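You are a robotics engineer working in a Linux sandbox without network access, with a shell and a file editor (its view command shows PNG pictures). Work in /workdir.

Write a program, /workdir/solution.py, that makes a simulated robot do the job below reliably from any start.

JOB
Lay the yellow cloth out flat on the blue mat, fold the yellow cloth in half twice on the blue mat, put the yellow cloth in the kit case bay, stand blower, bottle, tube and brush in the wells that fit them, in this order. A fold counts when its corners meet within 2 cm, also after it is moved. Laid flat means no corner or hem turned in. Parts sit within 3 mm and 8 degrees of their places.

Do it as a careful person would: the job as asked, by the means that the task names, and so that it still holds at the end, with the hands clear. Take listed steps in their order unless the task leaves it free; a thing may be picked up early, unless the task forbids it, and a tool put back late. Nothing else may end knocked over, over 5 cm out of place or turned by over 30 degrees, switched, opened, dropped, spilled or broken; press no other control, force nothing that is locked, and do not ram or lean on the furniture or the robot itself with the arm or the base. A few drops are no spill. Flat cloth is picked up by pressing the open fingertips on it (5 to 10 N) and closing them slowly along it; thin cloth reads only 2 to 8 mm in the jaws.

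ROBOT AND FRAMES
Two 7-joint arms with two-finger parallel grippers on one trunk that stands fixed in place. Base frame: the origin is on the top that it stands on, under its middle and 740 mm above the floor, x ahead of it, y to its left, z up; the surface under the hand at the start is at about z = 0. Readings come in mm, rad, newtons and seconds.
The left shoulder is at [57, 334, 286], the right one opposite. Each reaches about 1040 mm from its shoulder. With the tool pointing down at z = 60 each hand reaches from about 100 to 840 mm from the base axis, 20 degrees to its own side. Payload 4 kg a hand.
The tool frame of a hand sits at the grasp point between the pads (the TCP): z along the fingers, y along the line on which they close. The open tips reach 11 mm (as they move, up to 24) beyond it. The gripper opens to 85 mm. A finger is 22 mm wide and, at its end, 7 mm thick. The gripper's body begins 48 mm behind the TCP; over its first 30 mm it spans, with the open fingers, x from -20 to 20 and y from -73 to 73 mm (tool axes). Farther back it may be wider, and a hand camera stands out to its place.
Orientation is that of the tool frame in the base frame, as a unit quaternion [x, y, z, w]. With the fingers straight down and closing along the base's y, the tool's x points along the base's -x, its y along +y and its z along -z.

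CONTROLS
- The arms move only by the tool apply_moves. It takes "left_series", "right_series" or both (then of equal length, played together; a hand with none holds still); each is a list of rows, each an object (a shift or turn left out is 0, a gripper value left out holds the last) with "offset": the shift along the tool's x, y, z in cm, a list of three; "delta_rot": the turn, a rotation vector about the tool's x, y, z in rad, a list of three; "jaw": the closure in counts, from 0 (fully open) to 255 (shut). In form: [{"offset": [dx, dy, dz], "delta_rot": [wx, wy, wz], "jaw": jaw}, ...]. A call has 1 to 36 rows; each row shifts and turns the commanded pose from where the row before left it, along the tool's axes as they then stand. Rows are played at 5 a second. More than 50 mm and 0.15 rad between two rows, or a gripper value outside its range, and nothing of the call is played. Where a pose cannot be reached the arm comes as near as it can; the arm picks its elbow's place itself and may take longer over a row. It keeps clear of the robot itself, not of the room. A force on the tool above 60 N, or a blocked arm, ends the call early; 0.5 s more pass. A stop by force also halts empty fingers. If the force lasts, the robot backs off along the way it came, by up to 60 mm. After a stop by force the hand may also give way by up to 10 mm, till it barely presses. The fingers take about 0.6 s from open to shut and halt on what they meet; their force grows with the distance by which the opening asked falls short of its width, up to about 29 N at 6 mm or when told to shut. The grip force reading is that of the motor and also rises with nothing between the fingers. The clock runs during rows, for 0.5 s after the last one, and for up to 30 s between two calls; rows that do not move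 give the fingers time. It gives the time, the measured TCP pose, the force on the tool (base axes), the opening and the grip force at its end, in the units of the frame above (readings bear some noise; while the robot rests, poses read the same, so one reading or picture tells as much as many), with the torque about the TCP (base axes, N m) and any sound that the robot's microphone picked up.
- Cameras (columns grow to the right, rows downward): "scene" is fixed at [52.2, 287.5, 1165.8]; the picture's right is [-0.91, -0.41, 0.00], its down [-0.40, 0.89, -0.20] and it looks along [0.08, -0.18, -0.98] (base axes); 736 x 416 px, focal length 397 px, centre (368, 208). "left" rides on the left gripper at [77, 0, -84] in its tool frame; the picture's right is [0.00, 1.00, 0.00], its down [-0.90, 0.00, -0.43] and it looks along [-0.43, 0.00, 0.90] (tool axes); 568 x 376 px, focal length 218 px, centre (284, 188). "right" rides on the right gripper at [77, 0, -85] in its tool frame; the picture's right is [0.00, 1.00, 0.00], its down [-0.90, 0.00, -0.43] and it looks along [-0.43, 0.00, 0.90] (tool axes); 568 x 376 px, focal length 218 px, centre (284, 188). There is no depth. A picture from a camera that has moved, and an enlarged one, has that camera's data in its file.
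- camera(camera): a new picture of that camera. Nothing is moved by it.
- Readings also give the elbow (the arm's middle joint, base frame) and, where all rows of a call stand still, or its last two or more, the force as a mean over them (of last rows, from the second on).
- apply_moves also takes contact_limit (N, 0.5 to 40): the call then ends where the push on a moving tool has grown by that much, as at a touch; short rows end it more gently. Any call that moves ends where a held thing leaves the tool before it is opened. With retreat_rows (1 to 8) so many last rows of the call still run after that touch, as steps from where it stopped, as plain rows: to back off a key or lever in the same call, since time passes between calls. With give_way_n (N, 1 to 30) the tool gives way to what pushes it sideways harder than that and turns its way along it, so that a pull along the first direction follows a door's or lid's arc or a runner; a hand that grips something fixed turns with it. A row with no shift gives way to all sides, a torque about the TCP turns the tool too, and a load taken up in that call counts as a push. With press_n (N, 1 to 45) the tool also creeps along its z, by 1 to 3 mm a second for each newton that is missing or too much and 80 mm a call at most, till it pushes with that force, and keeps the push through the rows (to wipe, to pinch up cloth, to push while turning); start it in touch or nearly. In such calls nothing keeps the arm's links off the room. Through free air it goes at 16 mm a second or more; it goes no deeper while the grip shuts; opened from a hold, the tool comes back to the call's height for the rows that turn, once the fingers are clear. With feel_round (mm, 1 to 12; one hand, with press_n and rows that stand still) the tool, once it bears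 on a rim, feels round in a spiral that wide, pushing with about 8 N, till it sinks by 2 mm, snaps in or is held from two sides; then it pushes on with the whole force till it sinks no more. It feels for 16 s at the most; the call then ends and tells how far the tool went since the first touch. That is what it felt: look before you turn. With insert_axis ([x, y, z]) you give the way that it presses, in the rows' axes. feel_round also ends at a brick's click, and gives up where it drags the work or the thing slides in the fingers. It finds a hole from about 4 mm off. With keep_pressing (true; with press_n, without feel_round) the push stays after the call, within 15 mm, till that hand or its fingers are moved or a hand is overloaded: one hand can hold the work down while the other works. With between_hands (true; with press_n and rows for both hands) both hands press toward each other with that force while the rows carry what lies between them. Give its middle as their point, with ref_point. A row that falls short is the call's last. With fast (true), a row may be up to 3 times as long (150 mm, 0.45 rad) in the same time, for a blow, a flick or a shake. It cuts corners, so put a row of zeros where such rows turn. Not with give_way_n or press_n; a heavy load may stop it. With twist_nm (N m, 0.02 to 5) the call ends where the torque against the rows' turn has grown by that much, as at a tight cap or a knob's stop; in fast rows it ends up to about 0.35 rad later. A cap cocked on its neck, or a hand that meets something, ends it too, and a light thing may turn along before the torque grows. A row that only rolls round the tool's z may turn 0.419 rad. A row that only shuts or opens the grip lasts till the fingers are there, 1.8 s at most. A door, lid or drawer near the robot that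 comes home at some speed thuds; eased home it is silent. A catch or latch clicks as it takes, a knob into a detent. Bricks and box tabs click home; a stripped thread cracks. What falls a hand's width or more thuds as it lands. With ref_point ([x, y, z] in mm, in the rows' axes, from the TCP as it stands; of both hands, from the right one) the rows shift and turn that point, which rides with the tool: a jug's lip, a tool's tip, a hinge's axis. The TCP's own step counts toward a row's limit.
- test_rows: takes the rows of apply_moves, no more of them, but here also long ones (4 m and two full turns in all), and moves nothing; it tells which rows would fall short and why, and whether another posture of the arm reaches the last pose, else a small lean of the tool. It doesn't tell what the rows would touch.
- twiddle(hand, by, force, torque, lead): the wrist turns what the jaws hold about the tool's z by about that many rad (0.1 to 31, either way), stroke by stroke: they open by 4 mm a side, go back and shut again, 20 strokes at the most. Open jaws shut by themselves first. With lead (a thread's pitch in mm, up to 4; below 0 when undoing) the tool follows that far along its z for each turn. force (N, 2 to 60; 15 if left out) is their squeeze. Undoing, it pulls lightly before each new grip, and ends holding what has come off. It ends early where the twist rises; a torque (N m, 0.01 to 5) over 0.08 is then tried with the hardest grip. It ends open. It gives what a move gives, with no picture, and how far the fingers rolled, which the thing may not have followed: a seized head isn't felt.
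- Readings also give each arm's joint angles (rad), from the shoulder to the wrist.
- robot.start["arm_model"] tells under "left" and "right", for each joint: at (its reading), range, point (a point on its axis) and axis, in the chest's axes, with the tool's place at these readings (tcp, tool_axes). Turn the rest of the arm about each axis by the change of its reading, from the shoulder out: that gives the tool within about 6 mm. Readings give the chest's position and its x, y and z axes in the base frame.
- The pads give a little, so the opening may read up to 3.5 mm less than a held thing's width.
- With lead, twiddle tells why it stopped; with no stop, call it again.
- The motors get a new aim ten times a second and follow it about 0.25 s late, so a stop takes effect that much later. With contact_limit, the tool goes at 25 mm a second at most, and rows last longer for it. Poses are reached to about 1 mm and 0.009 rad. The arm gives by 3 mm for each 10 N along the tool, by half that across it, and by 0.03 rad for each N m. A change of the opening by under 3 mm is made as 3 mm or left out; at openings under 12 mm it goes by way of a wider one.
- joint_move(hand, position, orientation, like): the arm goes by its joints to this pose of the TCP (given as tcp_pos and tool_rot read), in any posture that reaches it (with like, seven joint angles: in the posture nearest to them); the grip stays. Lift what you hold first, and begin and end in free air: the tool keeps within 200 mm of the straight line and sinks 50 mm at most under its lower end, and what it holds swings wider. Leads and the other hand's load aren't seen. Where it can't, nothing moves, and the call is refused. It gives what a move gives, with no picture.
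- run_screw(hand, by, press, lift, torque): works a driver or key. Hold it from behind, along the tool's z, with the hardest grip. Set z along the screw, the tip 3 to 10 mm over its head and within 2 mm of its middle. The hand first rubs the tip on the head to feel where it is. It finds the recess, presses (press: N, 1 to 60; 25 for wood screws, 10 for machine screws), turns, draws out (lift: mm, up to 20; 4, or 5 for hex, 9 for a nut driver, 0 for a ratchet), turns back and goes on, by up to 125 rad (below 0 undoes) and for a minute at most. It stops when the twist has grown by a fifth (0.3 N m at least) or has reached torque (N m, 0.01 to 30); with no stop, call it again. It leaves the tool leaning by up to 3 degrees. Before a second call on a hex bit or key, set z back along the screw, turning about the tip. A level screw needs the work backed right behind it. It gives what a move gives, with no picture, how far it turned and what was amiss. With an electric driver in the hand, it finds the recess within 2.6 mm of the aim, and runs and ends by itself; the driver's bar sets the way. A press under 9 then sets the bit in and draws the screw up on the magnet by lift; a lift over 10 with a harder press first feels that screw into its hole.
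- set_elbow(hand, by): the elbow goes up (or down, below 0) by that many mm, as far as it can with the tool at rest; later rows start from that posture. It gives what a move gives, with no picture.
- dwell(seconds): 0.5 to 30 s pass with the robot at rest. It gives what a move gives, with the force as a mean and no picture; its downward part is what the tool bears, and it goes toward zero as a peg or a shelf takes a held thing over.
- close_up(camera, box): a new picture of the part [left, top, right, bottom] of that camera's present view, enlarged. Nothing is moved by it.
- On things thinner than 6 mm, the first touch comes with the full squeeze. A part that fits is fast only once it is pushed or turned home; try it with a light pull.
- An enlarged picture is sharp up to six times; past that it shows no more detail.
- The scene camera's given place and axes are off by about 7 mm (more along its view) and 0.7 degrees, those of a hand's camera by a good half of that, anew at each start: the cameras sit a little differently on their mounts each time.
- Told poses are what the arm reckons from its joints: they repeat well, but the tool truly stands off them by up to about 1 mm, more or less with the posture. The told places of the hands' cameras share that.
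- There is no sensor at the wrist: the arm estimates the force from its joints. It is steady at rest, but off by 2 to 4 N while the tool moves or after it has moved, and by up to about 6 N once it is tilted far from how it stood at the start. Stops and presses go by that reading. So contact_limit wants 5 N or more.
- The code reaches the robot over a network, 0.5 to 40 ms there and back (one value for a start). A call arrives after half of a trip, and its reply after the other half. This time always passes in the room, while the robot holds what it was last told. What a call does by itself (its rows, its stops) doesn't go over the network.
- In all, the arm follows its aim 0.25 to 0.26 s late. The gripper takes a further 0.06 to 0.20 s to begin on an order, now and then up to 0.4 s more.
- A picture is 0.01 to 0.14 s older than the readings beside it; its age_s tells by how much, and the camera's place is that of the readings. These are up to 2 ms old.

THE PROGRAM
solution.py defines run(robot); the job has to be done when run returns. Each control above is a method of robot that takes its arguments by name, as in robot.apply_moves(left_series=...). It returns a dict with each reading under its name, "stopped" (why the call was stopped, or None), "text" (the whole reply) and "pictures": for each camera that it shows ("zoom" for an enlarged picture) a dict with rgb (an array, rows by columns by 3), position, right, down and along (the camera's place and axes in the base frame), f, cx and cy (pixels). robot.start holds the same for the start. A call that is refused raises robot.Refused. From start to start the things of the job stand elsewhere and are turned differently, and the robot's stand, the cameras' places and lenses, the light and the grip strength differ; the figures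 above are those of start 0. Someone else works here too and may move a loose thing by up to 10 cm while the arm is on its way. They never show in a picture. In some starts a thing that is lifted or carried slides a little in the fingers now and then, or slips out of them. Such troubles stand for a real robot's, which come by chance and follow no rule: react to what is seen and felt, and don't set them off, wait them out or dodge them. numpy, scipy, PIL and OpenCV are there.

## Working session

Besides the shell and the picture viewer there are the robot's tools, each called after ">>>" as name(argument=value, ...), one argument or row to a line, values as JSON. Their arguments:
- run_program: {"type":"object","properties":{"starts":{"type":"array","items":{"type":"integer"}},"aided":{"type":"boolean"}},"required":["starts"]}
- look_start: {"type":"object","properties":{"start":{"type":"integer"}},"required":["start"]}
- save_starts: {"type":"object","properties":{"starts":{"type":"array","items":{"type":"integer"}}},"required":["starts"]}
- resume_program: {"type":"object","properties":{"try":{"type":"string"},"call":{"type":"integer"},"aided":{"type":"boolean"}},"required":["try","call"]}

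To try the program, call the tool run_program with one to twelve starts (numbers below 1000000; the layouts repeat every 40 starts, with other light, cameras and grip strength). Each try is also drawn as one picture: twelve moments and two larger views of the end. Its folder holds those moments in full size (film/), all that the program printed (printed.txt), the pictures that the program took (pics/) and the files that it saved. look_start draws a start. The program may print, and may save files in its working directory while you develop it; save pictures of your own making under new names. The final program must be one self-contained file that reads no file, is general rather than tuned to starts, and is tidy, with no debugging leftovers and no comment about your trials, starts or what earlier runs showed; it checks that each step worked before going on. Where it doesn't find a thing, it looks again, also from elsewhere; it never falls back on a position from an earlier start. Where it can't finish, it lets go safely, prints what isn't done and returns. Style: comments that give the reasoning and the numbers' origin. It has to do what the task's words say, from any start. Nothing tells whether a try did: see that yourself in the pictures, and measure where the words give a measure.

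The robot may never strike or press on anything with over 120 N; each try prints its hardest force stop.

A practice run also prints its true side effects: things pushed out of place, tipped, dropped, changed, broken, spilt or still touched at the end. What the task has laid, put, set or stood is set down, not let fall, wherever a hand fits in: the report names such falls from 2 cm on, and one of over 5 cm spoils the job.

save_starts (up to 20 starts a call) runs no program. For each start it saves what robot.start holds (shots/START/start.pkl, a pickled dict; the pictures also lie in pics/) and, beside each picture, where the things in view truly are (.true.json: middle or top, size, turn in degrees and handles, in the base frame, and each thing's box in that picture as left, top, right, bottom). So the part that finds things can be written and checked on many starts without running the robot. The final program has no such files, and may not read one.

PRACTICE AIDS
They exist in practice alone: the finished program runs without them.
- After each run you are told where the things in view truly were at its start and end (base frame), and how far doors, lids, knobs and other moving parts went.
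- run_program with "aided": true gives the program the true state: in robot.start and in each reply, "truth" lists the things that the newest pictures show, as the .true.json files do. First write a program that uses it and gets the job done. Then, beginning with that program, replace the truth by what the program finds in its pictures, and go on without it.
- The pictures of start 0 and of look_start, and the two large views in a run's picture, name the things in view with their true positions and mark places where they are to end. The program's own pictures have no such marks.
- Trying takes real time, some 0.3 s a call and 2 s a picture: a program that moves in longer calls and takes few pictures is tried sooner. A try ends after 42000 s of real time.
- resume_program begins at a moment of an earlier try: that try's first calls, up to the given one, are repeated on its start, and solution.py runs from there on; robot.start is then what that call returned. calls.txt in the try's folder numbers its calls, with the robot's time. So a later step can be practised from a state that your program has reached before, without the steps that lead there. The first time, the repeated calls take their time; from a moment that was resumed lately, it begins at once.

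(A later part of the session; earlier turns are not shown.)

```bash
cd /workdir; sed -n 330,680p dev/cloth.py
```

```text
    def corner_pinch(self, corner):
        """The left hand's pose and opening for pinching up a corner of the outline; None if it has no room."""
        edge = max(corner.before, corner.after, key=lambda edge: edge.length)
        if edge.length > 35 and corner.angle > 60:
            closing, opening = edge.inward, 30.0
            inset = min(self.random.uniform(16, 56), edge.length - 15)
            point = corner.tip + inset * (edge.along if edge is corner.after else -edge.along) + (3 + opening / 2) * closing
        else:
            closing, opening = left_of(corner.inward), 40.0
            point = corner.tip + (corner.gap + 20) * corner.inward
        options = [unwound("left", tips_at(at_height(point, self.floor(point)), bearing(closing) + side, tilt))
                   for tilt in (0, 12, -12, 24, 36) for side in (90, -90)]
        options = [pose for pose in options if point[0] < self.site.far - 15
                   and self.has_room("left", pose, opening + 4) and in_reach("left", pose.raised(150))]
        pose = min(options, key=lambda pose: np.linalg.norm(pose.lean) + 0.05 * abs(pose.yaw - 100), default=None)
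        return pose and (pose, opening)

    def take_corner(self, outline):
        """Lifts the cloth by the bend of its outline that looks most like one of its corners. Chance
        has a share in the choice, lest the same heap come about again and again."""
        def looks(corner):
            return (min(corner.before.length, corner.after.length, 50) - abs(corner.angle - 78) - 3 * corner.gap
                    + self.random.uniform(0, 20))

        pinches = filter(None, map(self.corner_pinch, sorted(outline.corners, key=looks, reverse=True)))
        for pose, opening in itertools.islice(pinches, 3):
            log('corner', R0(pose.pos), opening, R0(pose.lean), R0(np.sort(np.linalg.norm(SPY.corners()[:, :2] - pose.pos[:2], axis=1))) if SPY.truth else '')
            self.site.unwind(20)
            self.site.travel({"left": pose.raised(70), "right": ASIDE["right"]}, opening)
            if self.pinch({"left": pose}, opening)["left"] > EMPTY:
                self.arms.go(Step({"left": pose.raised(150)}, speed=120))
                return
            self.unpinch({"left": pose}, opening)
        raise Trouble("no corner of the cloth could be pinched up")

    def scan(self):
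        """Hangs the cloth from the left hand and turns it before the right one's camera."""
        yaws = HANG_YAWS if self.arms.aim["left"].yaw < HANG_YAWS.mean() else HANG_YAWS[::-1]
        self.arms.go(Step({"left": tips_at(HANG, yaws[0], 0), "right": WATCH}, {"right": JAW_MAX}, speed=150), Step(rows=8))
        if self.arms.winding("right") > 15:
            self.arms.unwind("right")
        views = {}
        for yaw in yaws:
            self.arms.go(Step({"left": tips_at(HANG, yaw, 0)}, rows=5), Step(rows=3))
            views[yaw] = self.site.eyes.look("right", box_round(HANG, 100, HANG[2] - 430, HANG[2] - 130))
        if DEBUG: dump_scan(HANG, views)
        return Drape(HANG, views)

    def snatch(self, tip):
        """Turns this tip of the hanging cloth toward the right hand, which takes it. Returns the spot, or None."""
        yaw = HANG_YAWS.mean() + np.clip(wrap(-62 - tip.facing - HANG_YAWS.mean()), -150, 150)
        facing = np.clip(wrap(tip.facing + yaw), -70, -45)
        spot = HANG + turned(tip.point - 16 * unit(tip.point), yaw) - at_height(18 * heading(facing), 0)
        pose = tilted(spot, facing, 70)
        ready, there = (pose.moved(-back * pose.axes[:, 2]) for back in (100, tip_reach(0)))
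        if not (in_reach("right", ready) and self.has_room("right", there, 56)):
            log('no reach', R0(spot), round(facing))
            return None
        turn_rows = int(abs(yaw - self.arms.aim["left"].yaw) / 6) + 1
        self.arms.go(Step({"left": tips_at(HANG, yaw, 0), "right": ready}, {"right": 56}, rows=turn_rows), Step(rows=10))
        self.arms.go(Step({"right": there}, speed=80), Step(jaws={"right": 0}, rows=4), Step(rows=1))
        log('snatch', round(tip.distance), round(tip.seen, 1), round(np.linalg.norm(tip.point[:2])), R0(spot), round(facing), self.arms.width("right"))
        if self.arms.width("right") > EMPTY:
            return spot
        self.arms.go(Step(jaws={"right": 56}, rows=2), Step({"right": ready}))
        return None

    def lay_from_air(self, spot):
        """Swings the line between the two grips level, and trails the cloth onto the mat toward the
        robot. The grips stay crumpled, but the hem that hung lowest comes to lie free and straight."""
        span = np.linalg.norm(spot - HANG) - 4
        far, y = self.site.far, self.middle[1] - 10
        yaws = {"left": 90 if self.arms.aim["left"].yaw < 180 else 255, "right": -90}
        way = [{hand: eased(hand, holding([far + dx, y + SIDE[hand] * span / 2, z], yaws[hand], (0, 0))) for hand in HANDS}
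               for dx, z in ((30, 335), (-35, 270), (-165, 140), (-285, 25), (-315, 10))]
        now, first, swing = dict(self.arms.aim), unit(HANG - spot), []
        for share in np.linspace(0, 1, 7)[1:]:
            line = span * unit((1 - share) * first + share * np.array([0, 1, 0]))
            upper = HANG + [share, share, share ** 2] * ([far + 30, y + span / 2, 335] - HANG)
            poses = {hand: now[hand].toward(way[0][hand], share) for hand in HANDS}
            swing.append({hand: holding(point, pose.yaw, pose.lean)
                          for (hand, pose), point in zip(poses.items(), (upper, upper - line))})
        self.arms.go(*(Step(poses, speed=150) for poses in swing), Step(rows=5))
        log('level', round(span), [self.arms.width(h) for h in HANDS])
        if DEBUG: SPY.peek()
        self.arms.go(*(Step(poses, speed=140) for poses in way[1:]),
                     Step(shifted(way[-1], z=6), dict.fromkeys(HANDS, 36), rows=3), Step(rows=2),
                     Step(shifted(way[-1], z=90), speed=150))

    def flatten(self, outline):
        """Held at both ends of a hem, the cloth falls open. A heap shows no hem, so it is first hung
        from one corner, which brings the next ones out along its lower rim."""
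        self.swept = outline.area > 0.88 * CLOTH ** 2 and not self.swept and any([self.sweep(ear) for ear in outline.ears])
        if self.swept:
            return
        self.spreads += 1
        if self.spreads <= (8 if outline.area > 0.8 * CLOTH ** 2 else 3):
            if self.spread(outline) or outline.area > 0.9 * CLOTH ** 2 and self.spreads < 4:
                return
        self.spreads = 0
        self.take_corner(outline)
        tips = sorted((tip for tip in self.scan().tips if 200 < tip.distance < 345), key=lambda tip: -tip.promise)
        log('tips', R0([(t.distance, t.promise) for t in tips[:4]]))
        for tip in tips[:3]:
            spot = self.snatch(tip)
            if spot is not None:
                self.lay_from_air(spot)
                return
        raise Trouble("no second corner of the hanging cloth could be taken")

    # ------------------------------------------------------------ folding and stowing

    def start_over(self, outline):
        self.stage = HEAP
        self.flatten(outline)

    def corner_seen(self, hand, guess, ahead, aside):
        """Where that hand's camera shows the corner near guess, whose edges face ahead and aside; None if it shows none."""
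        view = self.site.eyes.look(hand, box_round(guess, 65, 0, 5))
        steps, lanes = np.arange(45, -45, -0.5), np.arange(-8, 9, 4)[:, None, None]

        def yellow(spots):
            return view.sample(view.colours["yellow"], at_height(spots, 2)) > 0.5

        def first_yellow(start, way):
            return np.median(steps[np.argmax(yellow(start + lanes * left_of(way) + steps[:, None] * way), axis=1)])

        out = first_yellow(guess - 40 * aside, ahead)
        over = first_yellow(guess + (out - 20) * ahead, aside)
        out = first_yellow(guess + (over - 20) * aside, ahead)
        corner = guess + out * ahead + over * aside
        log('corner', hand, R0(corner))
        return corner if max(abs(out), abs(over)) < 44 and yellow(corner[None] - 10 * (ahead + aside)).all() else None

    def end_seen(self, guesses, outward):
        """Both corners of the end that faces outward, each from its hand's camera; None unless that end lies straight."""
        ahead, across = heading(outward), guesses["left"] - guesses["right"]
        aside = left_of(ahead) * np.sign(across @ left_of(ahead))
        seen = {hand: self.corner_seen(hand, guesses[hand], ahead, SIDE[hand] * aside) for hand in HANDS}
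        if any(corner is None for corner in seen.values()):
            return None
        line = seen["left"] - seen["right"]
        return seen if abs(np.linalg.norm(line) - np.linalg.norm(across)) < 18 and abs(unit(line) @ ahead) < 0.2 else None

    def close_fold(self, arch, planned, seen, outward):
        """Brings the held end down on the lower one, along an arch that was planned for other corners than the
        ones seen. Near its end the hands look again, from where a curled hem deceives less. Returns the last poses."""
        ahead, aside = heading(outward), heading(outward + 90)

        def follow(part, corners, speed):
            off = {hand: corners[hand] - planned[hand] for hand in HANDS}
            common = (off["left"] + off["right"]) @ aside / 2 * aside
            path = [{hand: pose.moved(at_height(off[hand] @ ahead * ahead + common, 0)) for hand, pose in poses.items()} for poses in part]
            self.arms.go(*(Step(poses, speed=speed) for poses in path), Step(rows=2))
            return path[-1]

        follow(arch[:3], seen, 80)
        if DEBUG: both(self.site, 'close')
        return follow(arch[3:], self.end_seen(seen, outward) or seen, 50)

    def doubling_way(self, outline, outward):
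        """The way for the first fold, by the hem that faces outward."""
        edge, ahead, hang = outline.side(outward), heading(outward), CLOTH - PINCH_DEPTH + 5
        marks, end = edge_marks(edge), self.middle + CLOTH / 4 * ahead
        points = np.array([mark.point for mark in marks])
        pair = turned(points - points.mean(axis=0), wrap(outward - bearing(-edge.inward)))
        # The lower hem touches down 70 ahead of its place, and is straightened by being dragged there.
        way = [(-70, hang + 25), (-70, hang), (-30, hang - 14), (50, 0.72 * hang), (225, 115)]
        way += [(LANDING + short, z) for short, z, _ in ARCH] + [(LANDING, 7)]
        stations = [points, points + at_height(45 * edge.inward, 100)] + [pair + at_height(end - back * ahead, z) for back, z in way]
        return self.pair_way(marks, stations)

    def fold_once(self, outline):
        """A hem that is turned over keeps a curl. So the cloth is hung from it, the other half is trailed
        down face under, and the held hem comes back onto that. The crease then runs along x."""
        ways = [(self.doubling_way(outline, outward), outward) for outward in (90, -90)]
        for way, outward in sorted((pair for pair in ways if pair[0]), key=lambda pair: pair[0].cost):
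            log('fold 1', outward)
            path = self.take(outline, way)
            if path is None:
                continue
            rise, top, *trail = path[:6]
            planned = {hand: tips_of(pose)[:2] + LANDING * heading(outward) for hand, pose in spaced(path[-1], 2 * INSET + SLACK).items()}
            for _ in range(3):
                self.arms.go(Step(rise, speed=130), Step(top, speed=130), Step(rows=5))
                if DEBUG: both(self.site, 'hanging', [])
                self.arms.go(*(Step(poses, speed=120) for poses in trail), Step(rows=3))
                if DEBUG: both(self.site, 'half')
                seen = self.end_seen(planned, outward)
                if seen:
                    self.release_hem(shifted(self.close_fold(path[6:], planned, seen, outward), z=-7), outward)
                    return
                rise = trail[2]
            raise Trouble("the lower half didn't come to lie straight")
        self.start_over(outline)

    def faces_brink(self, end):
        """Whether this end of the folded cloth lies so that both hands can take it at the table's far edge."""
        return abs(wrap(bearing(-end.inward))) < 12 and abs(end.middle[1]) < 115 and end.length < CLOTH / 2 + 20

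    def drag_to_brink(self, end):
        """A strip that is pushed buckles. So it is drawn by a ridge of its top layer, and the crease takes the other along."""
        by = self.brink + OVERHANG - end.middle[0]
        if by > 5:
            poses = abreast(end.middle + 80 * end.inward, end.length - 30, 0, 0)
            self.site.travel(shifted(poses, z=70), 34)
            held = min(self.pinch(poses, 34).values()) > EMPTY
            if held:
                poses = shifted(poses, (by, 0))
                self.arms.go(Step(shifted(poses, z=5), speed=40), Step(rows=1))
            self.unpinch(poses, 34)
            if DEBUG: both(self.site, 'dragged', [])
            if not held:
                raise Trouble("the strip wasn't pinched up")

    def push_to_brink(self, end, crease):
        """The packet is short and stiff enough to be pushed by its crease, with the sides of both fingers.
        The crease gives by about 8 mm, so a packet that lies askew is pushed with the fingers askew the other way."""
        by, turn = self.brink + OVERHANG + 8 - end.middle[0], wrap(bearing(crease.inward))

        def behind(gap, z):
            return {"left": Pose(at_height(crease.middle - (gap + HALF_FINGER, 0), z + tip_reach(JAW_MAX)), 180 - turn)}

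        if by > 11:
            self.site.travel({**behind(20, 70), "right": ASIDE["right"]})
            self.arms.go(Step(behind(20, 12), speed=100), Step(behind(20, 1.5), speed=30), Step(behind(-by, 1.5), speed=35),
                         Step(rows=1), Step(behind(8 - by, 1.5), speed=40), Step(behind(8 - by, 80)))
            if DEBUG: both(self.site, 'pushed', ['left'])

    def take_overhang(self, end, onward):
        """A pinch from above takes only the top layer. So the end that overhangs the table is taken by its
        faces: the far fingers lift it from below, and the near ones shut on it. onward gives the poses that
        are to follow, for the hands' span. Returns the y of their middle, that span and the grip's depth."""
        y, span = end.middle[1], end.length - 2 * HALF_FINGER

        def under(out, z, opening=JAW_MAX):
            return opened_back(abreast((self.brink + out, y), span, z, 25), opening)

        if not self.get_ready(under(32, 70), JAW_MAX, [under(32, -25), under(4, -8)] + onward(span)):
            raise Trouble("the hands can't carry the cloth from the table's edge")
        seen = self.end_seen({hand: np.array([self.brink + OVERHANG, y + SIDE[hand] * end.length / 2]) for hand in HANDS}, 0)
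        if DEBUG: both(self.site, 'ready')
        if seen is None or min(corner[0] for corner in seen.values()) < self.brink + 9:
            raise Trouble("the cloth's end doesn't overhang the table")
        (x, y), span = (seen["left"] + seen["right"]) / 2, seen["left"][1] - seen["right"][1] - 2 * HALF_FINGER
        # A stiff crease would slip back under the far fingertip, so that one stays below the table's
        # top till the near one is just over the cloth; then the near one keeps its height.
        rise = np.sin(np.radians(25))
        shutting = [Step(under(3, 5 - rise * min(opening, 30), opening), dict.fromkeys(HANDS, opening))
                    for opening in (70, 55, 42, 30, 24, 18, 13, 8, 4, 0)]
        self.arms.go(Step(under(32, -25), speed=90), Step(under(14, -25), speed=40), Step(under(4, -8), speed=30),
                     Step(rows=1), *shutting, Step(rows=2))
        if DEBUG: both(self.site, 'shut', [])
        if min(self.arms.width(hand) for hand in HANDS) < EMPTY:
            self.arms.go(Step(under(3, 5, 30), dict.fromkeys(HANDS, 30), rows=3), Step(under(38, 5, 30), speed=40), Step(under(38, 70, 30)))
            raise Trouble("the cloth's end wasn't taken by its faces")
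        return y, span - 2, x - self.brink + 2

    def fold_again(self, outline):
        """The strip is hung from its far end, beyond the table, and drawn in over the edge like a tablecloth,
        which keeps the lower end's corners together. Then the held end comes back onto that one."""
        end, home = outline.side(0), np.array([self.site.far - 16, 0.0])
        if not self.faces_brink(end):
            return self.start_over(outline)

        def hauling(span):
            way = ((20, 305, 0), (55, 315, 0), (55, 170, 0), (-10, 140, 0), (home[0] - self.brink - 235, 120, 0))
            return [abreast((self.brink + out, 0), span, z, lean) for out, z, lean in way]

        self.drag_to_brink(end)
        y, span, depth = self.take_overhang(end, hauling)
        out, *haul = hauling(span)
        self.arms.go(Step(abreast((self.brink - 5, y), span, 60, 20), speed=80), Step(abreast((self.brink - 10, y / 2), span, 200, 5), speed=130),
                     *(Step(poses, speed=speed) for poses, speed in zip([out] + haul, (130, 130, 130, 110, 90))), Step(rows=3))
        planned = {hand: home + (0, SIDE[hand] * (span / 2 + HALF_FINGER + 1)) for hand in HANDS}
        for _ in range(3):
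            if DEBUG: both(self.site, 'half')
            seen = self.end_seen(planned, 0)
            more = seen and max(corner[0] for corner in seen.values()) - home[0]
            if seen and more < 5:
                break
            self.arms.go(Step(shifted(self.arms.aim, (-(more or 15), 0)), speed=60), Step(rows=2))
        else:
            raise Trouble("the strip's lower half didn't come to lie straight")
        arch = [abreast(home - (depth + short, 0), span, z, lean) for short, z, lean in ARCH + ((0, 12, 28),)]
        poses = opened_back(self.close_fold(arch, planned, seen, 0), 18)
        if DEBUG: both(self.site, 'landed', [])
        # The far fingers lie between the halves, so they are drawn out level.
        self.arms.go(Step(poses, dict.fromkeys(HANDS, 18), rows=3), Step(rows=1), Step(shifted(poses, (depth + 6, 0)), speed=35),
                     Step(shifted(poses, (depth + 26, 0), 30), speed=60), Step(shifted(poses, (depth + 26, 0), 70)))

    def stow(self, outline):
        """Carries the packet by its four free ends, which keeps its corners together, and trails it into the bay.
        Its crease comes 17 from the near wall, which leaves the fingers room at the far one."""
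        end, case = outline.side(0), self.site.case
        if not self.faces_brink(end):
            return self.start_over(outline)
        ahead = heading(case.turn)
        home = case.place(BAY_MIDDLE + (17 - BAY_HALF[0] + CLOTH / 2 - OVERHANG, 0))

        def laying(span):
            way = ((140, 195, 0), (140, 155, 0), (95, 115, 4), (30, 42, 12), (0, CASE_FLOOR + 9, 15))
            return [abreast(home - back * ahead, span, z, lean, case.turn) for back, z, lean in way]

        self.push_to_brink(end, outline.side(180))
        y, span, _ = self.take_overhang(end, laying)
        over, *way = laying(span)
        self.arms.go(*(Step(abreast((self.brink - back, y), span, z, lean), speed=speed)
                       for back, z, lean, speed in ((5, 50, 20, 70), (30, 130, 8, 100), (70, 195, 0, 100))),
                     Step(over, speed=130), Step(rows=4), *(Step(poses, speed=speed) for poses, speed in zip(way, (80, 90, 90, 50))), Step(rows=2))
        if DEBUG: both(self.site, 'laid', [])
        poses = shifted(way[-1], 9 * ahead, tip_reach(18) - tip_reach(0))
        self.arms.go(Step(poses, dict.fromkeys(HANDS, 18), rows=3), Step(rows=1), Step(shifted(poses, 12 * ahead, 6), speed=30),
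                     Step({hand: eased(hand, pose) for hand, pose in shifted(poses, 22 * ahead, 70).items()}, speed=60))

    def recover(self):
        """After a step that failed: lowers what is still held onto the mat, and frees the hands."""
        arms = self.arms
        holders = [hand for hand in HANDS if arms.jaw[hand] < 5 and arms.width(hand) > EMPTY]
        if holders:
            hand, idle = holders[0], OTHER[holders[0]]
            arms.move(Step(jaws={idle: 40}, rows=3), Step({idle: arms.aim[idle].raised(50)}, speed=100))
            arms.move(Step({idle: ASIDE[idle]}))
            # It is first lifted clear of the table's edge, over which it would pull itself down.
            yaw, (x, y) = SIDE[hand] * np.clip(SIDE[hand] * arms.aim[hand].yaw, 45, 240), self.middle
            for point in ((x + 40, y, HANG[2]), (x + 110, y, 400), (x - 110, y, 25)):
                arms.move(Step({hand: eased(hand, holding(point, yaw, (0, 0)))}, speed=130))
        self.site.withdraw()

    def finish(self):
        steps = {HEAP: self.flatten, FLAT: self.fold_once, STRIP: self.fold_again, PACKET: self.stow}
        for _ in range(ROUNDS):
            try:
                outline = self.look()
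                self.stage = self.stage_of(outline)
                log('STAGE', self.stage, SPY.cloth(), SPY.spreadof())
                if DEBUG: SPY.stages.append(self.stage); SPY.check_stop(self)
                if self.stage == STOWED:
                    return
                steps[self.stage](outline)
            except Trouble as trouble:
                print("Trying again:", trouble)
                self.recover()
        raise Trouble("the cloth didn't come to lie as it should")
```

```bash
cd /workdir; cat dev/outline.py; cat dev/full.py dev/lib3.py dev/e31.py
```

```text
# ---------------------------------------------------------------- the cloth's outline

CLOTH = 310.0  # its side, measured when it lies flat


@dataclass(frozen=True, eq=False)
class Edge:
    """A straight stretch of the outline, with the cloth on its left."""
    start: np.ndarray
    end: np.ndarray

    @property
    def length(self):
        return float(np.linalg.norm(self.end - self.start))

    @property
    def along(self):
        return unit(self.end - self.start)

    @property
    def inward(self):
        return left_of(self.along)

    @property
    def middle(self):
        return (self.start + self.end) / 2


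@dataclass(frozen=True, eq=False)
class Corner:
    """Where two straight stretches meet; gap is how far the outline stays short of that point."""
    tip: np.ndarray
    before: Edge
    after: Edge
    gap: float

    @property
    def angle(self):
        return 180.0 - wrap(bearing(self.after.along) - bearing(self.before.along))

    @property
    def inward(self):
        return unit(self.after.along - self.before.along)


def fit_line(points):
    middle = points.mean(axis=0)
    along = np.linalg.svd(points - middle, full_matrices=False)[2][0]
    return middle, along * np.sign(along @ (points[-1] - points[0]))


def meeting(first, second):
    """Where two lines, each a point and a direction, cross."""
    (p, u), (q, v) = first, second
    return p + u * ((q - p) @ left_of(v)) / (u @ left_of(v) or 1e-9)


def largest_patch(cover):
    """The largest patch of a plan with 1 mm cells, and its border: anticlockwise, a point each mm."""
    labels, count = ndimage.label(ndimage.binary_opening(cover > 0.5))
    areas = np.bincount(labels.ravel())[1:]
    if count == 0 or areas.max() < 1500:
        raise Trouble("the yellow cloth wasn't found")
    mask = ndimage.binary_fill_holes(labels == 1 + np.argmax(areas))
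    contours, _ = cv2.findContours(mask.astype(np.uint8), cv2.RETR_EXTERNAL, cv2.CHAIN_APPROX_NONE)
    line = ndimage.gaussian_filter1d(max(contours, key=len)[:, 0, ::-1].astype(float), 1.5, axis=0, mode="wrap")
    if cv2.contourArea(line.astype(np.float32), oriented=True) < 0:
        line = line[::-1]
    line = np.vstack([line, line[:1]])
    way = np.concatenate([[0], np.cumsum(np.linalg.norm(np.diff(line, axis=0), axis=1))])
    return mask, np.column_stack([np.interp(np.arange(0, way[-1], 1.0), way, line[:, axis]) for axis in (0, 1)])


def bends_of(line):
    """How far a border turns outward at each point, between the 12 mm before and the 12 mm after."""
    back, ahead = line - np.roll(line, 12, axis=0), np.roll(line, -12, axis=0) - line
    return wrap(np.degrees(np.arctan2(ahead[:, 1], ahead[:, 0]) - np.arctan2(back[:, 1], back[:, 0])))


def sharp_bends(line):
    bend = bends_of(line)
    return np.flatnonzero((bend > 35) & (bend == ndimage.maximum_filter1d(bend, 21, mode="wrap")))


class Outline:
    """The cloth's footprint. Raised folds seem to cover more than they do, each view in another
    direction, so a spot counts only if all views that show it are yellow there."""

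    def __init__(self, views, low, high, z=1.0):
        points = at_height(grid(low, high, 1.0), z)
        seen = np.array([view.shows(points) & view.clear_of_hand(points) for view in views])
        yellow = np.array([view.sample(view.colours["yellow"], points) for view in views])
        self.mask, line = largest_patch(np.where(seen, yellow, 1.0).min(axis=0) * seen.any(axis=0))
        self.views, self.low, self.z, self.area = views, np.array(low, float), z, float(self.mask.sum())
        self.line, self.middle = self.low + line, self.low + np.argwhere(self.mask).mean(axis=0)

    def covers(self, xy):
        cells = np.round(np.asarray(xy) - self.low).astype(int)
        inside = np.all((cells >= 0) & (cells < self.mask.shape), axis=-1)
        cells = np.clip(cells, 0, np.array(self.mask.shape) - 1)
        return inside & self.mask[cells[..., 0], cells[..., 1]]

    def run_from(self, index, way, play=1.0):
        """The outline from a tip on, forward (way 1) or back (-1), for as long as it is straight."""
        points = self.line[(index + way * np.arange(5, 340)) % len(self.line)]
        for count in range(16, len(points), 4):
            middle, along = fit_line(points[:count])
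            if np.abs((points[:count] - middle) @ left_of(along)).max() > play * (1.5 + 0.015 * count):
                return points[:max(count - int(9 * play), 12)]
        return points

    def rim(self, point, inward):
        """How far inward of this point the cloth begins, over the width of a finger."""
        depths = np.arange(-14, 15)
        spots = point + np.arange(-8, 9, 4)[:, None, None] * left_of(inward) + depths[:, None] * inward
        return float(np.median(depths[0] - 0.5 + np.sum(~self.covers(spots), axis=1)))

    @cached_property
    def corners(self):
        """The outline's sharp outward bends."""
        corners = []
        for index in sharp_bends(self.line):
            runs = [self.run_from(index, way) for way in (-1, 1)]
            # Near the tip an edge is followed more closely than by the line through all of it.
            before, after = (fit_line(run[:40]) for run in runs)
            if abs(before[1] @ left_of(after[1])) > 0.3:
                tip = meeting(before, after)
                corners.append(Corner(tip, Edge(runs[0][-1], tip), Edge(tip, runs[1][-1]),
                                      float(np.linalg.norm(self.line - tip, axis=1).min())))
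        return corners

    def stray(self, edge):
        """How far the outline strays from a straight edge."""
        return cdist(np.linspace(edge.start, edge.end, 40), self.line).min(axis=1).max()

    @property
    def square_corners(self):
        return [corner for corner in self.corners if abs(corner.angle - 90) < 20 and corner.gap < 7
                and min(corner.before.length, corner.after.length) > 25]

    @cached_property
    def hems(self):
        """Whole sides of the cloth that lie free between two square corners, each with its flaws in mm."""
        hems = []
        for first, second in itertools.permutations(self.square_corners, 2):
            edge = Edge(first.tip, second.tip)
            if (abs(edge.length - CLOTH) < 25 and self.stray(edge) < 25
                    and min(first.after.along @ edge.along, second.before.along @ edge.along) > 0.93):
                hems.append((edge, abs(edge.length - CLOTH) + first.gap + second.gap
                             + (abs(first.angle - 90) + abs(second.angle - 90)) / 2))
        return hems

    @cached_property
    def hem_parts(self):
        """The fairly straight stretches that begin at a square corner."""
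        parts = []
        for corner in self.square_corners:
            index = np.argmin(np.linalg.norm(self.line - corner.tip, axis=1))
            parts += [Edge(self.run_from(index, -1, 2)[-1], corner.tip), Edge(corner.tip, self.run_from(index, 1, 2)[-1])]
        return parts

    @cached_property
    def sides(self):
        """The four straight lines that fit the outline best, as edges in anticlockwise order."""
        box = cv2.boxPoints(cv2.minAreaRect(self.line.astype(np.float32))).astype(float)
        box = box[np.argsort([bearing(point - self.middle) for point in box])]
        ends = [int(np.argmin(np.linalg.norm(self.line - point, axis=1))) for point in box]
        lines = []
        for first, last in zip(ends, np.roll(ends, -1)):
            count = (last - first) % len(self.line)
            lines.append(fit_line(np.roll(self.line, -first, axis=0)[count // 12:max(count - count // 12, 2)]))
        tips = [meeting(lines[i - 1], lines[i]) for i in range(4)]
        return [Edge(tips[i - 1], tips[i]) for i in range(4)]

    @property
    def side_pairs(self):
        """The lengths of the opposite sides."""
        return [(self.sides[first].length, self.sides[first + 2].length) for first in (0, 1)]

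    @cached_property
    def ears(self):
        """Where two sides meet but the cloth's corner is turned in. The outline then stays far short of
        that point, or it has two bends of about 45 degrees; a corner that lies flat has one of 55 to 90."""
        ears, bends = [], bends_of(self.line)
        for index, edge in enumerate(self.sides):
            gaps = np.linalg.norm(self.line - edge.start, axis=1)
            if gaps.min() > 14.5 or bends[gaps < gaps.min() + 14].max() < 54:
                ears.append(Corner(edge.start, self.sides[index - 1], edge, float(gaps.min())))
        return ears

    def side(self, outward):
        """The side that faces this way."""
        return min(self.sides, key=lambda edge: edge.inward @ heading(outward))

    def shift_in(self, view, point):
        """How far the cloth round this point has shifted in a new, closer view; None if it isn't there."""
        half, play = 30, 14
        near = grid(point - half, point + half + 0.5, 1.0)
        wide = at_height(grid(point - half - play, point + half + play + 0.5, 1.0), self.z)
        seen = (view.shows(wide) & view.clear_of_hand(wide, 0.08)).astype(np.float32)
        signs = seen * (2 * view.sample(view.colours["yellow"], wide) - 1)
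        known = (2.0 * self.covers(near) - 1).astype(np.float32)
        agree = (cv2.matchTemplate(signs, known, cv2.TM_CCORR)
                 / np.maximum(cv2.matchTemplate(seen, np.ones_like(known), cv2.TM_CCORR), 0.4 * known.size))
        shifts = grid((-play, -play), (play + 1, play + 1), 1.0)
        best = np.unravel_index(np.argmax(agree - 0.002 * np.linalg.norm(shifts, axis=-1)), agree.shape)
        log('shift', R0(shifts[best]), round(float(agree[best]), 2))
        return shifts[best] if agree[best] > 0.7 and np.abs(shifts[best]).max() < play else None
@guarded
def run(r):
    global STOP,ROUNDS
    ROUNDS=40
    STOP=lambda c:r.clock>(900 if c.stage==0 else 1250) and c.stage!=4
    s=site_for(r);c=Cloth(s);p=Parts(s)
    p.clear_mat(c.look())
    c.finish()
    p.locate()
    for n in WELLS: p.stand(n)
    s.withdraw();both(s,'END',[])
def variant():
    import fcntl
    with open('/workdir/dev/state/queue','r+') as f:
        fcntl.flock(f,fcntl.LOCK_EX);L=f.read().strip().split('\n');f.seek(0);f.truncate();f.write('\n'.join(L[1:])+'\n')
    v=eval('dict('+L[0]+')');log('VARIANT',v,time.strftime('%X'));return v
SHOTS=[]
def shot(s,hand,box=None,w=500):
    v=s.eyes.look(hand,box) if box is not None else s.eyes.look(hand)
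    im=v.picture['rgb'];im=cv2.resize(im,(w,w*376//568),interpolation=cv2.INTER_AREA)
    SHOTS.append(im);rows=[SHOTS[i:i+2]+[im*0]*(2-len(SHOTS[i:i+2])) for i in range(0,len(SHOTS),2)]
    cv2.imwrite('side.png',np.vstack([np.hstack(r) for r in rows])[...,::-1]);return v
def arc_pinch(c,poses,opening,slide=(0,0),to=0,step=5,depth=None):
    depth=PRESS if depth is None else depth
    P=lambda w:{h:p.moved(at_height(-np.asarray(slide)*w/opening,-(depth[h] if isinstance(depth,dict) else depth))+(tip_reach(0)-tip_reach(w))*p.axes[:,2]) for h,p in poses.items()}
    a=c.arms;a.go(Step(shifted(P(opening),z=13),speed=120),Step(P(opening),speed=30),Step(rows=2))
    log('F',[R0(a.force(h)) for h in poses],[R0(a.readings[h+'_wrist_torque'],2) for h in poses],'z',R0([(a.pose(h).pos+tip_reach(opening)*a.pose(h).axes[:,2]-tips_of(poses[h]))[2] for h in poses],2),'lean',[R0(a.pose(h).lean-poses[h].lean,2) for h in poses])
    a.go(*(Step(P(w),dict.fromkeys(poses,w)) for w in np.linspace(opening,to,int((opening-to)/step)+1)[1:]),Step(rows=2),Step(shifted(P(to),z=7),speed=30),Step(rows=2))
    log('pinch',[a.width(h) for h in poses]);return {h:a.width(h) for h in poses}
def cached_look(c,key):
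    f=f'/workdir/dev/state/outline_{key}.pkl'
    if os.path.exists(f):
        o=Outline.__new__(Outline);o.__dict__.update(pickle.load(open(f,'rb')));return o
    o=c.look();pickle.dump({k:getattr(o,k) for k in('mask','low','z','area','line','middle')},open(f,'wb'));return o
def both(s,tag,hands=HANDS):
    for h in hands: shot(s,h,w=400)
    SPY.peek();log(tag,SPY.cloth(),SPY.spreadof(),R0(tips_of(s.arms.pose('left'))),[s.arms.width(h) for h in HANDS])
@guarded
def run(r):
    global STOP,ROUNDS
    V=variant();s=site_for(r);c=Cloth(s);c.stage=V.get('stage',0);ROUNDS=5
    STOP=lambda c:c.stage==0
    c.finish()
```

```bash
cd /workdir; cat fl; cat dev/spy.py | head -95; ls runs | tail -14
```

```text
#!/bin/bash
# fl RUN_start [width]: the folding episodes
awk '/ STAGE [1-3]/{f=1} {if(f)print} / STAGE [04]/{f=0}' /workdir/runs/$1/log.txt | grep -vE "look o|unwind|shift|OFF|hanging| way " | tr -d "'" | sed 's/PRINT Trying again/T/; s/ top / t/; s/ open / o/' | cut -c1-${2:-135}
import time,pickle,os,traceback,builtins
NAMES={'blower':'air blower','bottle':'lens fluid bottle','tube':'swab tube','brush':'lens brush'}
ROUNDS=12;STOP=None;DEBUG=True
class Done(Exception): pass
class Spy:
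    """dev wrapper: logs notable replies and keeps the truth"""
    def __init__(s,robot):
        global SPY;SPY=s
        s._r=robot;s.Refused=robot.Refused;s.start=dict(robot.start);s.truth={};s.clock=0;s.n=0;s.stages=[];s.troubles=[];s.k=0;s.pics=0
        s.resumed=s.start.get('clock',1)>0
        if s.resumed:
            s.start.update(s.dwell(seconds=.5))
            s.start['pictures']={c:s.camera(camera=c)['pictures'][c] for c in('scene','left','right')}
        s.note(s.start)
    def note(s,r):
        for t in r.get('truth') or []: s.truth[t['name']]=t
        s.clock=r.get('clock',s.clock)
    def __getattr__(s,k):
        f=getattr(s._r,k)
        def g(**kw):
            s.n+=1
            r=f(**kw);s.note(r)
            if k in('apply_moves','dwell','joint_move','set_elbow'):
                extra=[l[:170] for l in r['text'].split('\n') if not l.startswith(('left_','right_','chest','clock','left joints','right joints')) and 'changed by as much' not in l and 'so far' not in l]
                if extra: log('   !',extra)
            if k=='test_rows' and ('every row is in reach' not in r['text'] or 'fall short' in r['text']): log('   test:',r['text'][:260].replace('\n',' '))
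            return r
        return g
    def peek(s):
        if s.truth: s.camera(camera='scene')
    def cloth(s):
        t=s.truth.get('yellow cloth')
        return '' if t is None else f"{np.array(t['own_corners']).astype(int).tolist()} top {t['top_z']:.0f} open {t['lies_open']}".replace(', ',',')
    def spreadof(s):
        if 'yellow cloth' not in s.truth: return ''
        D=cdist(s.corners(),s.corners());pair=min(max(D[0,1],D[2,3]),max(D[0,3],D[1,2]))
        return f'MISS1 {pair:.0f}'*int(pair<80)+f' MISS2 {D.max():.0f}'*int(D.max()<140)
    def corners(s): return np.array(s.truth['yellow cloth']['own_corners'])
    def check_stop(s,c):
        if STOP and STOP(c): raise Done()
def log(*a):
    with open('log.txt','a') as f: builtins.print(f'#{SPY.n} {SPY.clock:.0f}s',*a,file=f)
def print(*a): log('PRINT',*a);SPY.troubles.append(' '.join(map(str,a)))
def R0(x,d=0): return str(np.round(np.array(x,float),d).tolist() if d else np.round(np.array(x,float)).astype(int).tolist()).replace(' ','')
def miss(t):
    u=SPY.truth.get(NAMES[t.name])
    return '' if u is None else 'err'+R0(t.point(t.height/2)-u['centre'],1)+(f"tilt{u['tilt']}" if u['tilt'] else '')
def true_hold(hold,pose): return miss(hold.thing(pose))
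def true_well(name,well):
    u=SPY.truth.get('kit case')
    return '' if u is None else R0(well-Case(np.array(u['centre'][:2]),u['yaw']-90).well(name),1)
def dump_hold(views,hold,pose):
    ims=[]
    for v in views:
        im=v.picture['rgb'].copy()
        for p in v.project(hold.thing(pose).rims.reshape(-1,3)): cv2.circle(im,tuple(int(x) for x in np.clip(p,-9999,9999)),0,(255,255,0),1)
        ims.append(cv2.resize(im,(426,282)))
    cv2.imwrite(f'hold{SPY.n:03d}.jpg',np.hstack(ims)[...,::-1])
def dump(o,c,scale=1.2):
    half=max(np.ptp(o.line,axis=0).max()/2+25,130);scale=240/half;mid=(o.line.min(0)+o.line.max(0))/2
    pts=grid(mid-half,mid+half,1/scale)[::-1,::-1];v=o.views[0];name=f'o{SPY.k:02d}';SPY.k+=1
    im=np.ascontiguousarray(np.dstack([v.sample(v.picture['rgb'][...,k],at_height(pts,o.z)) for k in range(3)]).astype(np.uint8))
    px=lambda p:tuple(int(round(v)) for v in((pts[0,0]-p[:2])*scale)[::-1])
    for p in o.line[::4]: cv2.circle(im,px(p),0,(255,255,255),1)
    for e,f in o.hems: cv2.line(im,px(e.start-5*e.inward),px(e.end-5*e.inward),(0,255,0),1)
    if 'yellow cloth' in SPY.truth:
        for q in SPY.corners(): cv2.circle(im,px(q),3,(255,0,255),1)
    cv2.putText(im,f'{o.area/9e4:.2f} #{SPY.n}',(3,44),0,.6,(255,255,255),1)
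    cv2.imwrite(name+'.png',im[...,::-1]);log('look',name)
    pickle.dump([(v.camera,dict(v.picture),SITE.eyes.mounts[v.camera]) for v in o.views]+[SPY.truth.get('yellow cloth')],open(name+'.pkl','wb'))
def key_of(r): return '/workdir/dev/state/%.3f.pkl'%r.start['pictures']['scene']['position'].sum()
def keep(s):
    pickle.dump((s.eyes.mounts,(s.case.centre,s.case.turn),s.far,s.right),open(key_of(s.robot),'wb'))
def site_for(r):
    global SITE
    SITE=s=Site(r)
    if r.resumed: s.eyes.mounts,c,s.far,s.right=pickle.load(open(key_of(r),'rb'));s.case=Case(*c)
    else: s.survey();keep(s)
    return s
NS=[0]
def dump_scan(grip,views):
    pickle.dump((grip,[(y,v.camera,dict(v.picture),SITE.eyes.mounts[v.camera]) for y,v in views.items()],SPY.truth.get('yellow cloth')),open(f'scan{NS[0]}.pkl','wb'));NS[0]+=1
def guarded(f):
    def run(robot):
        r=Spy(robot)
        try: f(r);end='ok'
        except Done: end='stop'
        except Exception as e: log('\n'.join(l[:160] for l in traceback.format_exc().split('\n') if '^^' not in l and '~~' not in l));end=repr(e)[:150]
        builtins.print(end,f'{r.clock:.0f}s stages',''.join(map(str,r.stages)),'troubles',len(r.troubles))
    return run
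054_start11
055_start11
056_start13
056_start14
056_start15
056_start16
056_start17
056_start18
056_start19
056_start20
056_start21
056_start22
056_start23
056_start24
```

```bash
cd /workdir; cat dev/survey.py; cat dev/t24.py
```

```text
# ---------------------------------------------------------------- the survey


CRUISE = 190.0  # TCP height at which fingers and camera pass over the tallest thing, the blower (116)
# The mast's foot and the arms' bases, as stacks of balls.
POSTS = (np.array([(x, y, z) for x, y in ((0, 0), (60, 330), (60, -330)) for z in range(0, 200, 30)], float),
         np.repeat([68.0, 55.0, 55.0], 7))


class Site:
    """The robot with what it has learnt of the table: the case, the mat's edges and the cameras' corrections."""

    def __init__(self, robot):
        self.robot = robot
        self.arms = Arms(robot)
        self.eyes = Eyes(robot, self.arms)
        self.case, self.far, self.right = None, None, None
        self.things, self.stood = {}, []  # by name; the names of those that stand in their wells

    def others(self, but):
        return [POSTS] + [thing.balls for name, thing in self.things.items() if name != but]

    def clearance(self, balls, but=None):
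        """The least gap between these balls and the case's walls, the robot's posts and the things."""
        middles, radii = balls
        local = self.case.local(middles)
        outside = np.linalg.norm(np.maximum(np.abs(local) - CASE_HALF, 0), axis=1)
        inside = np.maximum(np.min(BAY_HALF - np.abs(local - BAY_MIDDLE), axis=1), 0)
        walls = np.hypot(outside + inside, np.maximum(middles[:, 2] - CASE_TOP, 0))
        return min(np.min(walls - radii), *(gap_between(balls, other) for other in self.others(but)))

    def over_case(self):
        """A pose from which the left camera has all wells in sight, ahead of its fingers."""
        return tilted([370, self.case.centre[1] + 125, 390], 90, 25)

    def follow_case(self, view):
        """Checks in a whole view that the case is where it was, and finds it anew if it isn't."""
        empty = [name for name in WELLS if name not in self.stood] or list(WELLS)[-1:]
        wells = measure_wells(view, self.case, empty)
        if len(wells) < min(len(empty), 2):
            case, match = match_case(view, self.case.turn + np.arange(-32, 33, 2))
            log('case anew', R0(case.centre), case.turn, round(match, 2))
            if match > 0.45 and np.abs(case.outline() - self.case.outline()).max() > 6:
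                self.move_case(fit_case(case, measure_wells(view, case, empty)))

    def move_case(self, case):
        self.case = case
        self.things.update({name: standing(name, case.well(name), CASE_FLOOR) for name in self.stood})

    def lookout(self, y, reaches):
        """Poses from which the cameras look down on the mat from either side of y. Each sees 420 mm
        toward the other and 60 the other way, where its fingers begin. From x = 380 on, the
        upper arms lean forward, away from where the first joint winds."""
        return {hand: tilted([x, y + 195 * SIDE[hand], 380], 70 * SIDE[hand], 25) for hand, x in zip(HANDS, reaches)}

    def way_to(self, goal, opening=JAW_MAX):
        """A way through the air to these poses on which the empty hands keep apart; None if there is none."""
        now = self.arms.aim
        goal = {**now, **goal}
        high = {hand: now[hand].raised(max(CRUISE - now[hand].pos[2], 0)) for hand in HANDS}
        over = {hand: goal[hand].raised(max(CRUISE - goal[hand].pos[2], 0)) for hand in HANDS}

        def apart(poses):
            between = (poses["left"].pos - poses["right"].pos) * [1, 1, 0]
            shift = unit(between) * max(380 - np.linalg.norm(between), 0) / 2
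            return {hand: poses[hand].moved(SIDE[hand] * shift) for hand in HANDS}

        # At the ends of this line, high over the table, each hand can turn any way.
        free = {hand: Pose([420, 230 * SIDE[hand], 330], high[hand].yaw) for hand in HANDS}
        detours = [[], [apart(over)], [apart(high)], [apart(high), apart(over)]]
        detours += [[apart(high), {**apart(high), hand: apart(over)[hand]}, apart(over)] for hand in HANDS]
        detours += [[free, {hand: replace(free[hand], yaw=over[hand].yaw) for hand in HANDS}]]
        widest = max(opening, *self.arms.jaw.values())
        least = min(4, hands_gap(high, widest) - 2, hands_gap(over, widest) - 2)
        for detour in detours:
            way = [high, *detour, over, goal]
            passed = [poses for first, last in zip(way, way[1:-1]) for poses in along_way(first, last)]
            if all(hands_gap(poses, widest) > least for poses in passed) and self.arms.can_follow(way):
                return way
        return None

    def unwind(self, limit):
        """Moves close by a shoulder wind that arm's first joint toward its stop. While it is unwound
        the hand may sink by 50 mm, so it is first lifted."""
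        wound = [hand for hand in HANDS if self.arms.winding(hand) > limit]
        low = {hand: pose.raised(CRUISE + 50 - pose.pos[2]) for hand, pose in self.arms.aim.items() if pose.pos[2] < CRUISE + 45}
        if wound and low:
            self.arms.move(Step(low), Step(rows=1))
        for hand in wound:
            self.arms.unwind(hand)

    def travel(self, goal, opening=JAW_MAX):
        for limit in (50, 12):
            self.unwind(limit)
            way = self.way_to(goal, opening)
            if way:
                self.arms.settle(Step(way[0]), *(Step(poses, dict.fromkeys(HANDS, opening)) for poses in way[1:]))
                return
        raise Trouble("no clear way was found for the hands")

    def withdraw(self):
        """Opens the jaws a little wider than they stand, and lifts the hands straight off the table."""
        self.arms.move(Step(jaws={hand: min(self.arms.width(hand) + 20, JAW_MAX) for hand in HANDS}, rows=4))
        self.arms.move(Step({hand: pose.raised(max(CRUISE - pose.pos[2], 0)) for hand, pose in self.arms.aim.items()}, speed=100))

    def find_case(self):
        for x, y in ((420, 60), (380, 160), (460, -40)):
            self.travel({hand: tilted([x, y + 140 * SIDE[hand], 330], 30 * SIDE[hand], 25) for hand in HANDS})
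            views = [self.eyes.look(camera) for camera in self.eyes.mounts]
            case, match = max((match_case(view) for view in views), key=lambda result: result[1])
            if match > 0.6:
                return case, views
        raise Trouble("the kit case wasn't found")

    def survey(self):
        """Sees the wells and the mat's edges with each hand turned several ways, which shows up the
        errors of its camera's mount: they turn with the hand, and the table doesn't."""
        case, views = self.find_case()
        strip = case.place(STRIP_MIDDLE)

        def over(dx, dy, z, yaw, tilt):
            return tilted(at_height(strip + [dx, dy], z), yaw, tilt)

        views += [self.eyes.look(camera, case.strip_box()) for camera in self.eyes.mounts]
        aside = tilted([430, strip[1] + 200, 400], 90, 25)
        for left, right, near in ((over(60, 60, 230, 75, 25), over(100, -520, 300, -100, 25), "left"),
                                  (over(50, 40, 300, 170, 12), over(100, -480, 300, -175, 15), "left"),
                                  (aside, over(20, -100, 190, -85, 30), "right"),
                                  (aside, over(70, -100, 190, -25, 10), "right")):
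            self.unwind(50)
            self.arms.settle(Step({"left": left, "right": right}))
            views += [self.eyes.look(near, case.strip_box()), self.eyes.look(near)]
            if near == "left":
                views.append(self.eyes.look("right"))
        self.case, self.far, self.right = calibrate(self.eyes, views, case)
from fake import *
class O:
    def __init__(s,*a): s.R=rect(*a)
    def side(s,b): return s.R[int(b)%360]
    def shift_in(s,*a): return np.zeros(2)
    def rim(s,*a): return 0.
class A(Arms):
    def __init__(s): s.aim={h:Pose([400,200*SIDE[h],380],90*SIDE[h]) for h in HANDS};s.jaw=dict.fromkeys(HANDS,85.);s.t=0;s.bad=0;s.gap=99
    def move(s,*steps,**o):
        hands=[h for h in HANDS if any(h in {**(q.poses or {}),**(q.jaws or {})} for q in steps)];assert hands
        rows=s.rows_for(steps,hands);s.t+=.2*len(rows)+.5
        for r,aim,jaw in rows:
            s.bad+=sum(not in_reach(h,aim[h],178) for h in hands);s.gap=min(s.gap,hands_gap(aim,max(jaw.values())),*(SITE.clearance(hand_balls(aim[h],jaw[h])) for h in hands))
        _,s.aim,s.jaw=rows[-1]
    def pose(s,h): return s.aim[h]
    def width(s,h): return 2.
    def winding(s,h): return 0
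    def can_follow(s,w): return True
for cx,cy in((345,260),(345,360),(295,260),(295,310),(295,360)):
    SITE=s=site(cx,cy);s.arms=A();s.eyes=types.SimpleNamespace(look=lambda *a:None);c=Cloth(s);m=c.middle
    c.corner_seen=lambda h,g,a,b:g+1.
    def rep(n): print(' ',n,round(s.arms.t),'bad',s.arms.bad,'gap',round(s.arms.gap),end='');s.arms.t=s.arms.bad=0;s.arms.gap=99;s.arms.aim={h:Pose([400,200*SIDE[h],380],70*SIDE[h]) for h in HANDS}
    c.fold_once(O(m[0]-155,m[0]+155,m[1]-155,m[1]+155));rep('T1')
    c.fold_again(O(m[0]-155,m[0]+155,m[1]-77,m[1]+77));rep('T2')
    c.stow(O(s.far-171,s.far-16,-77,77));rep('stow');print()
```

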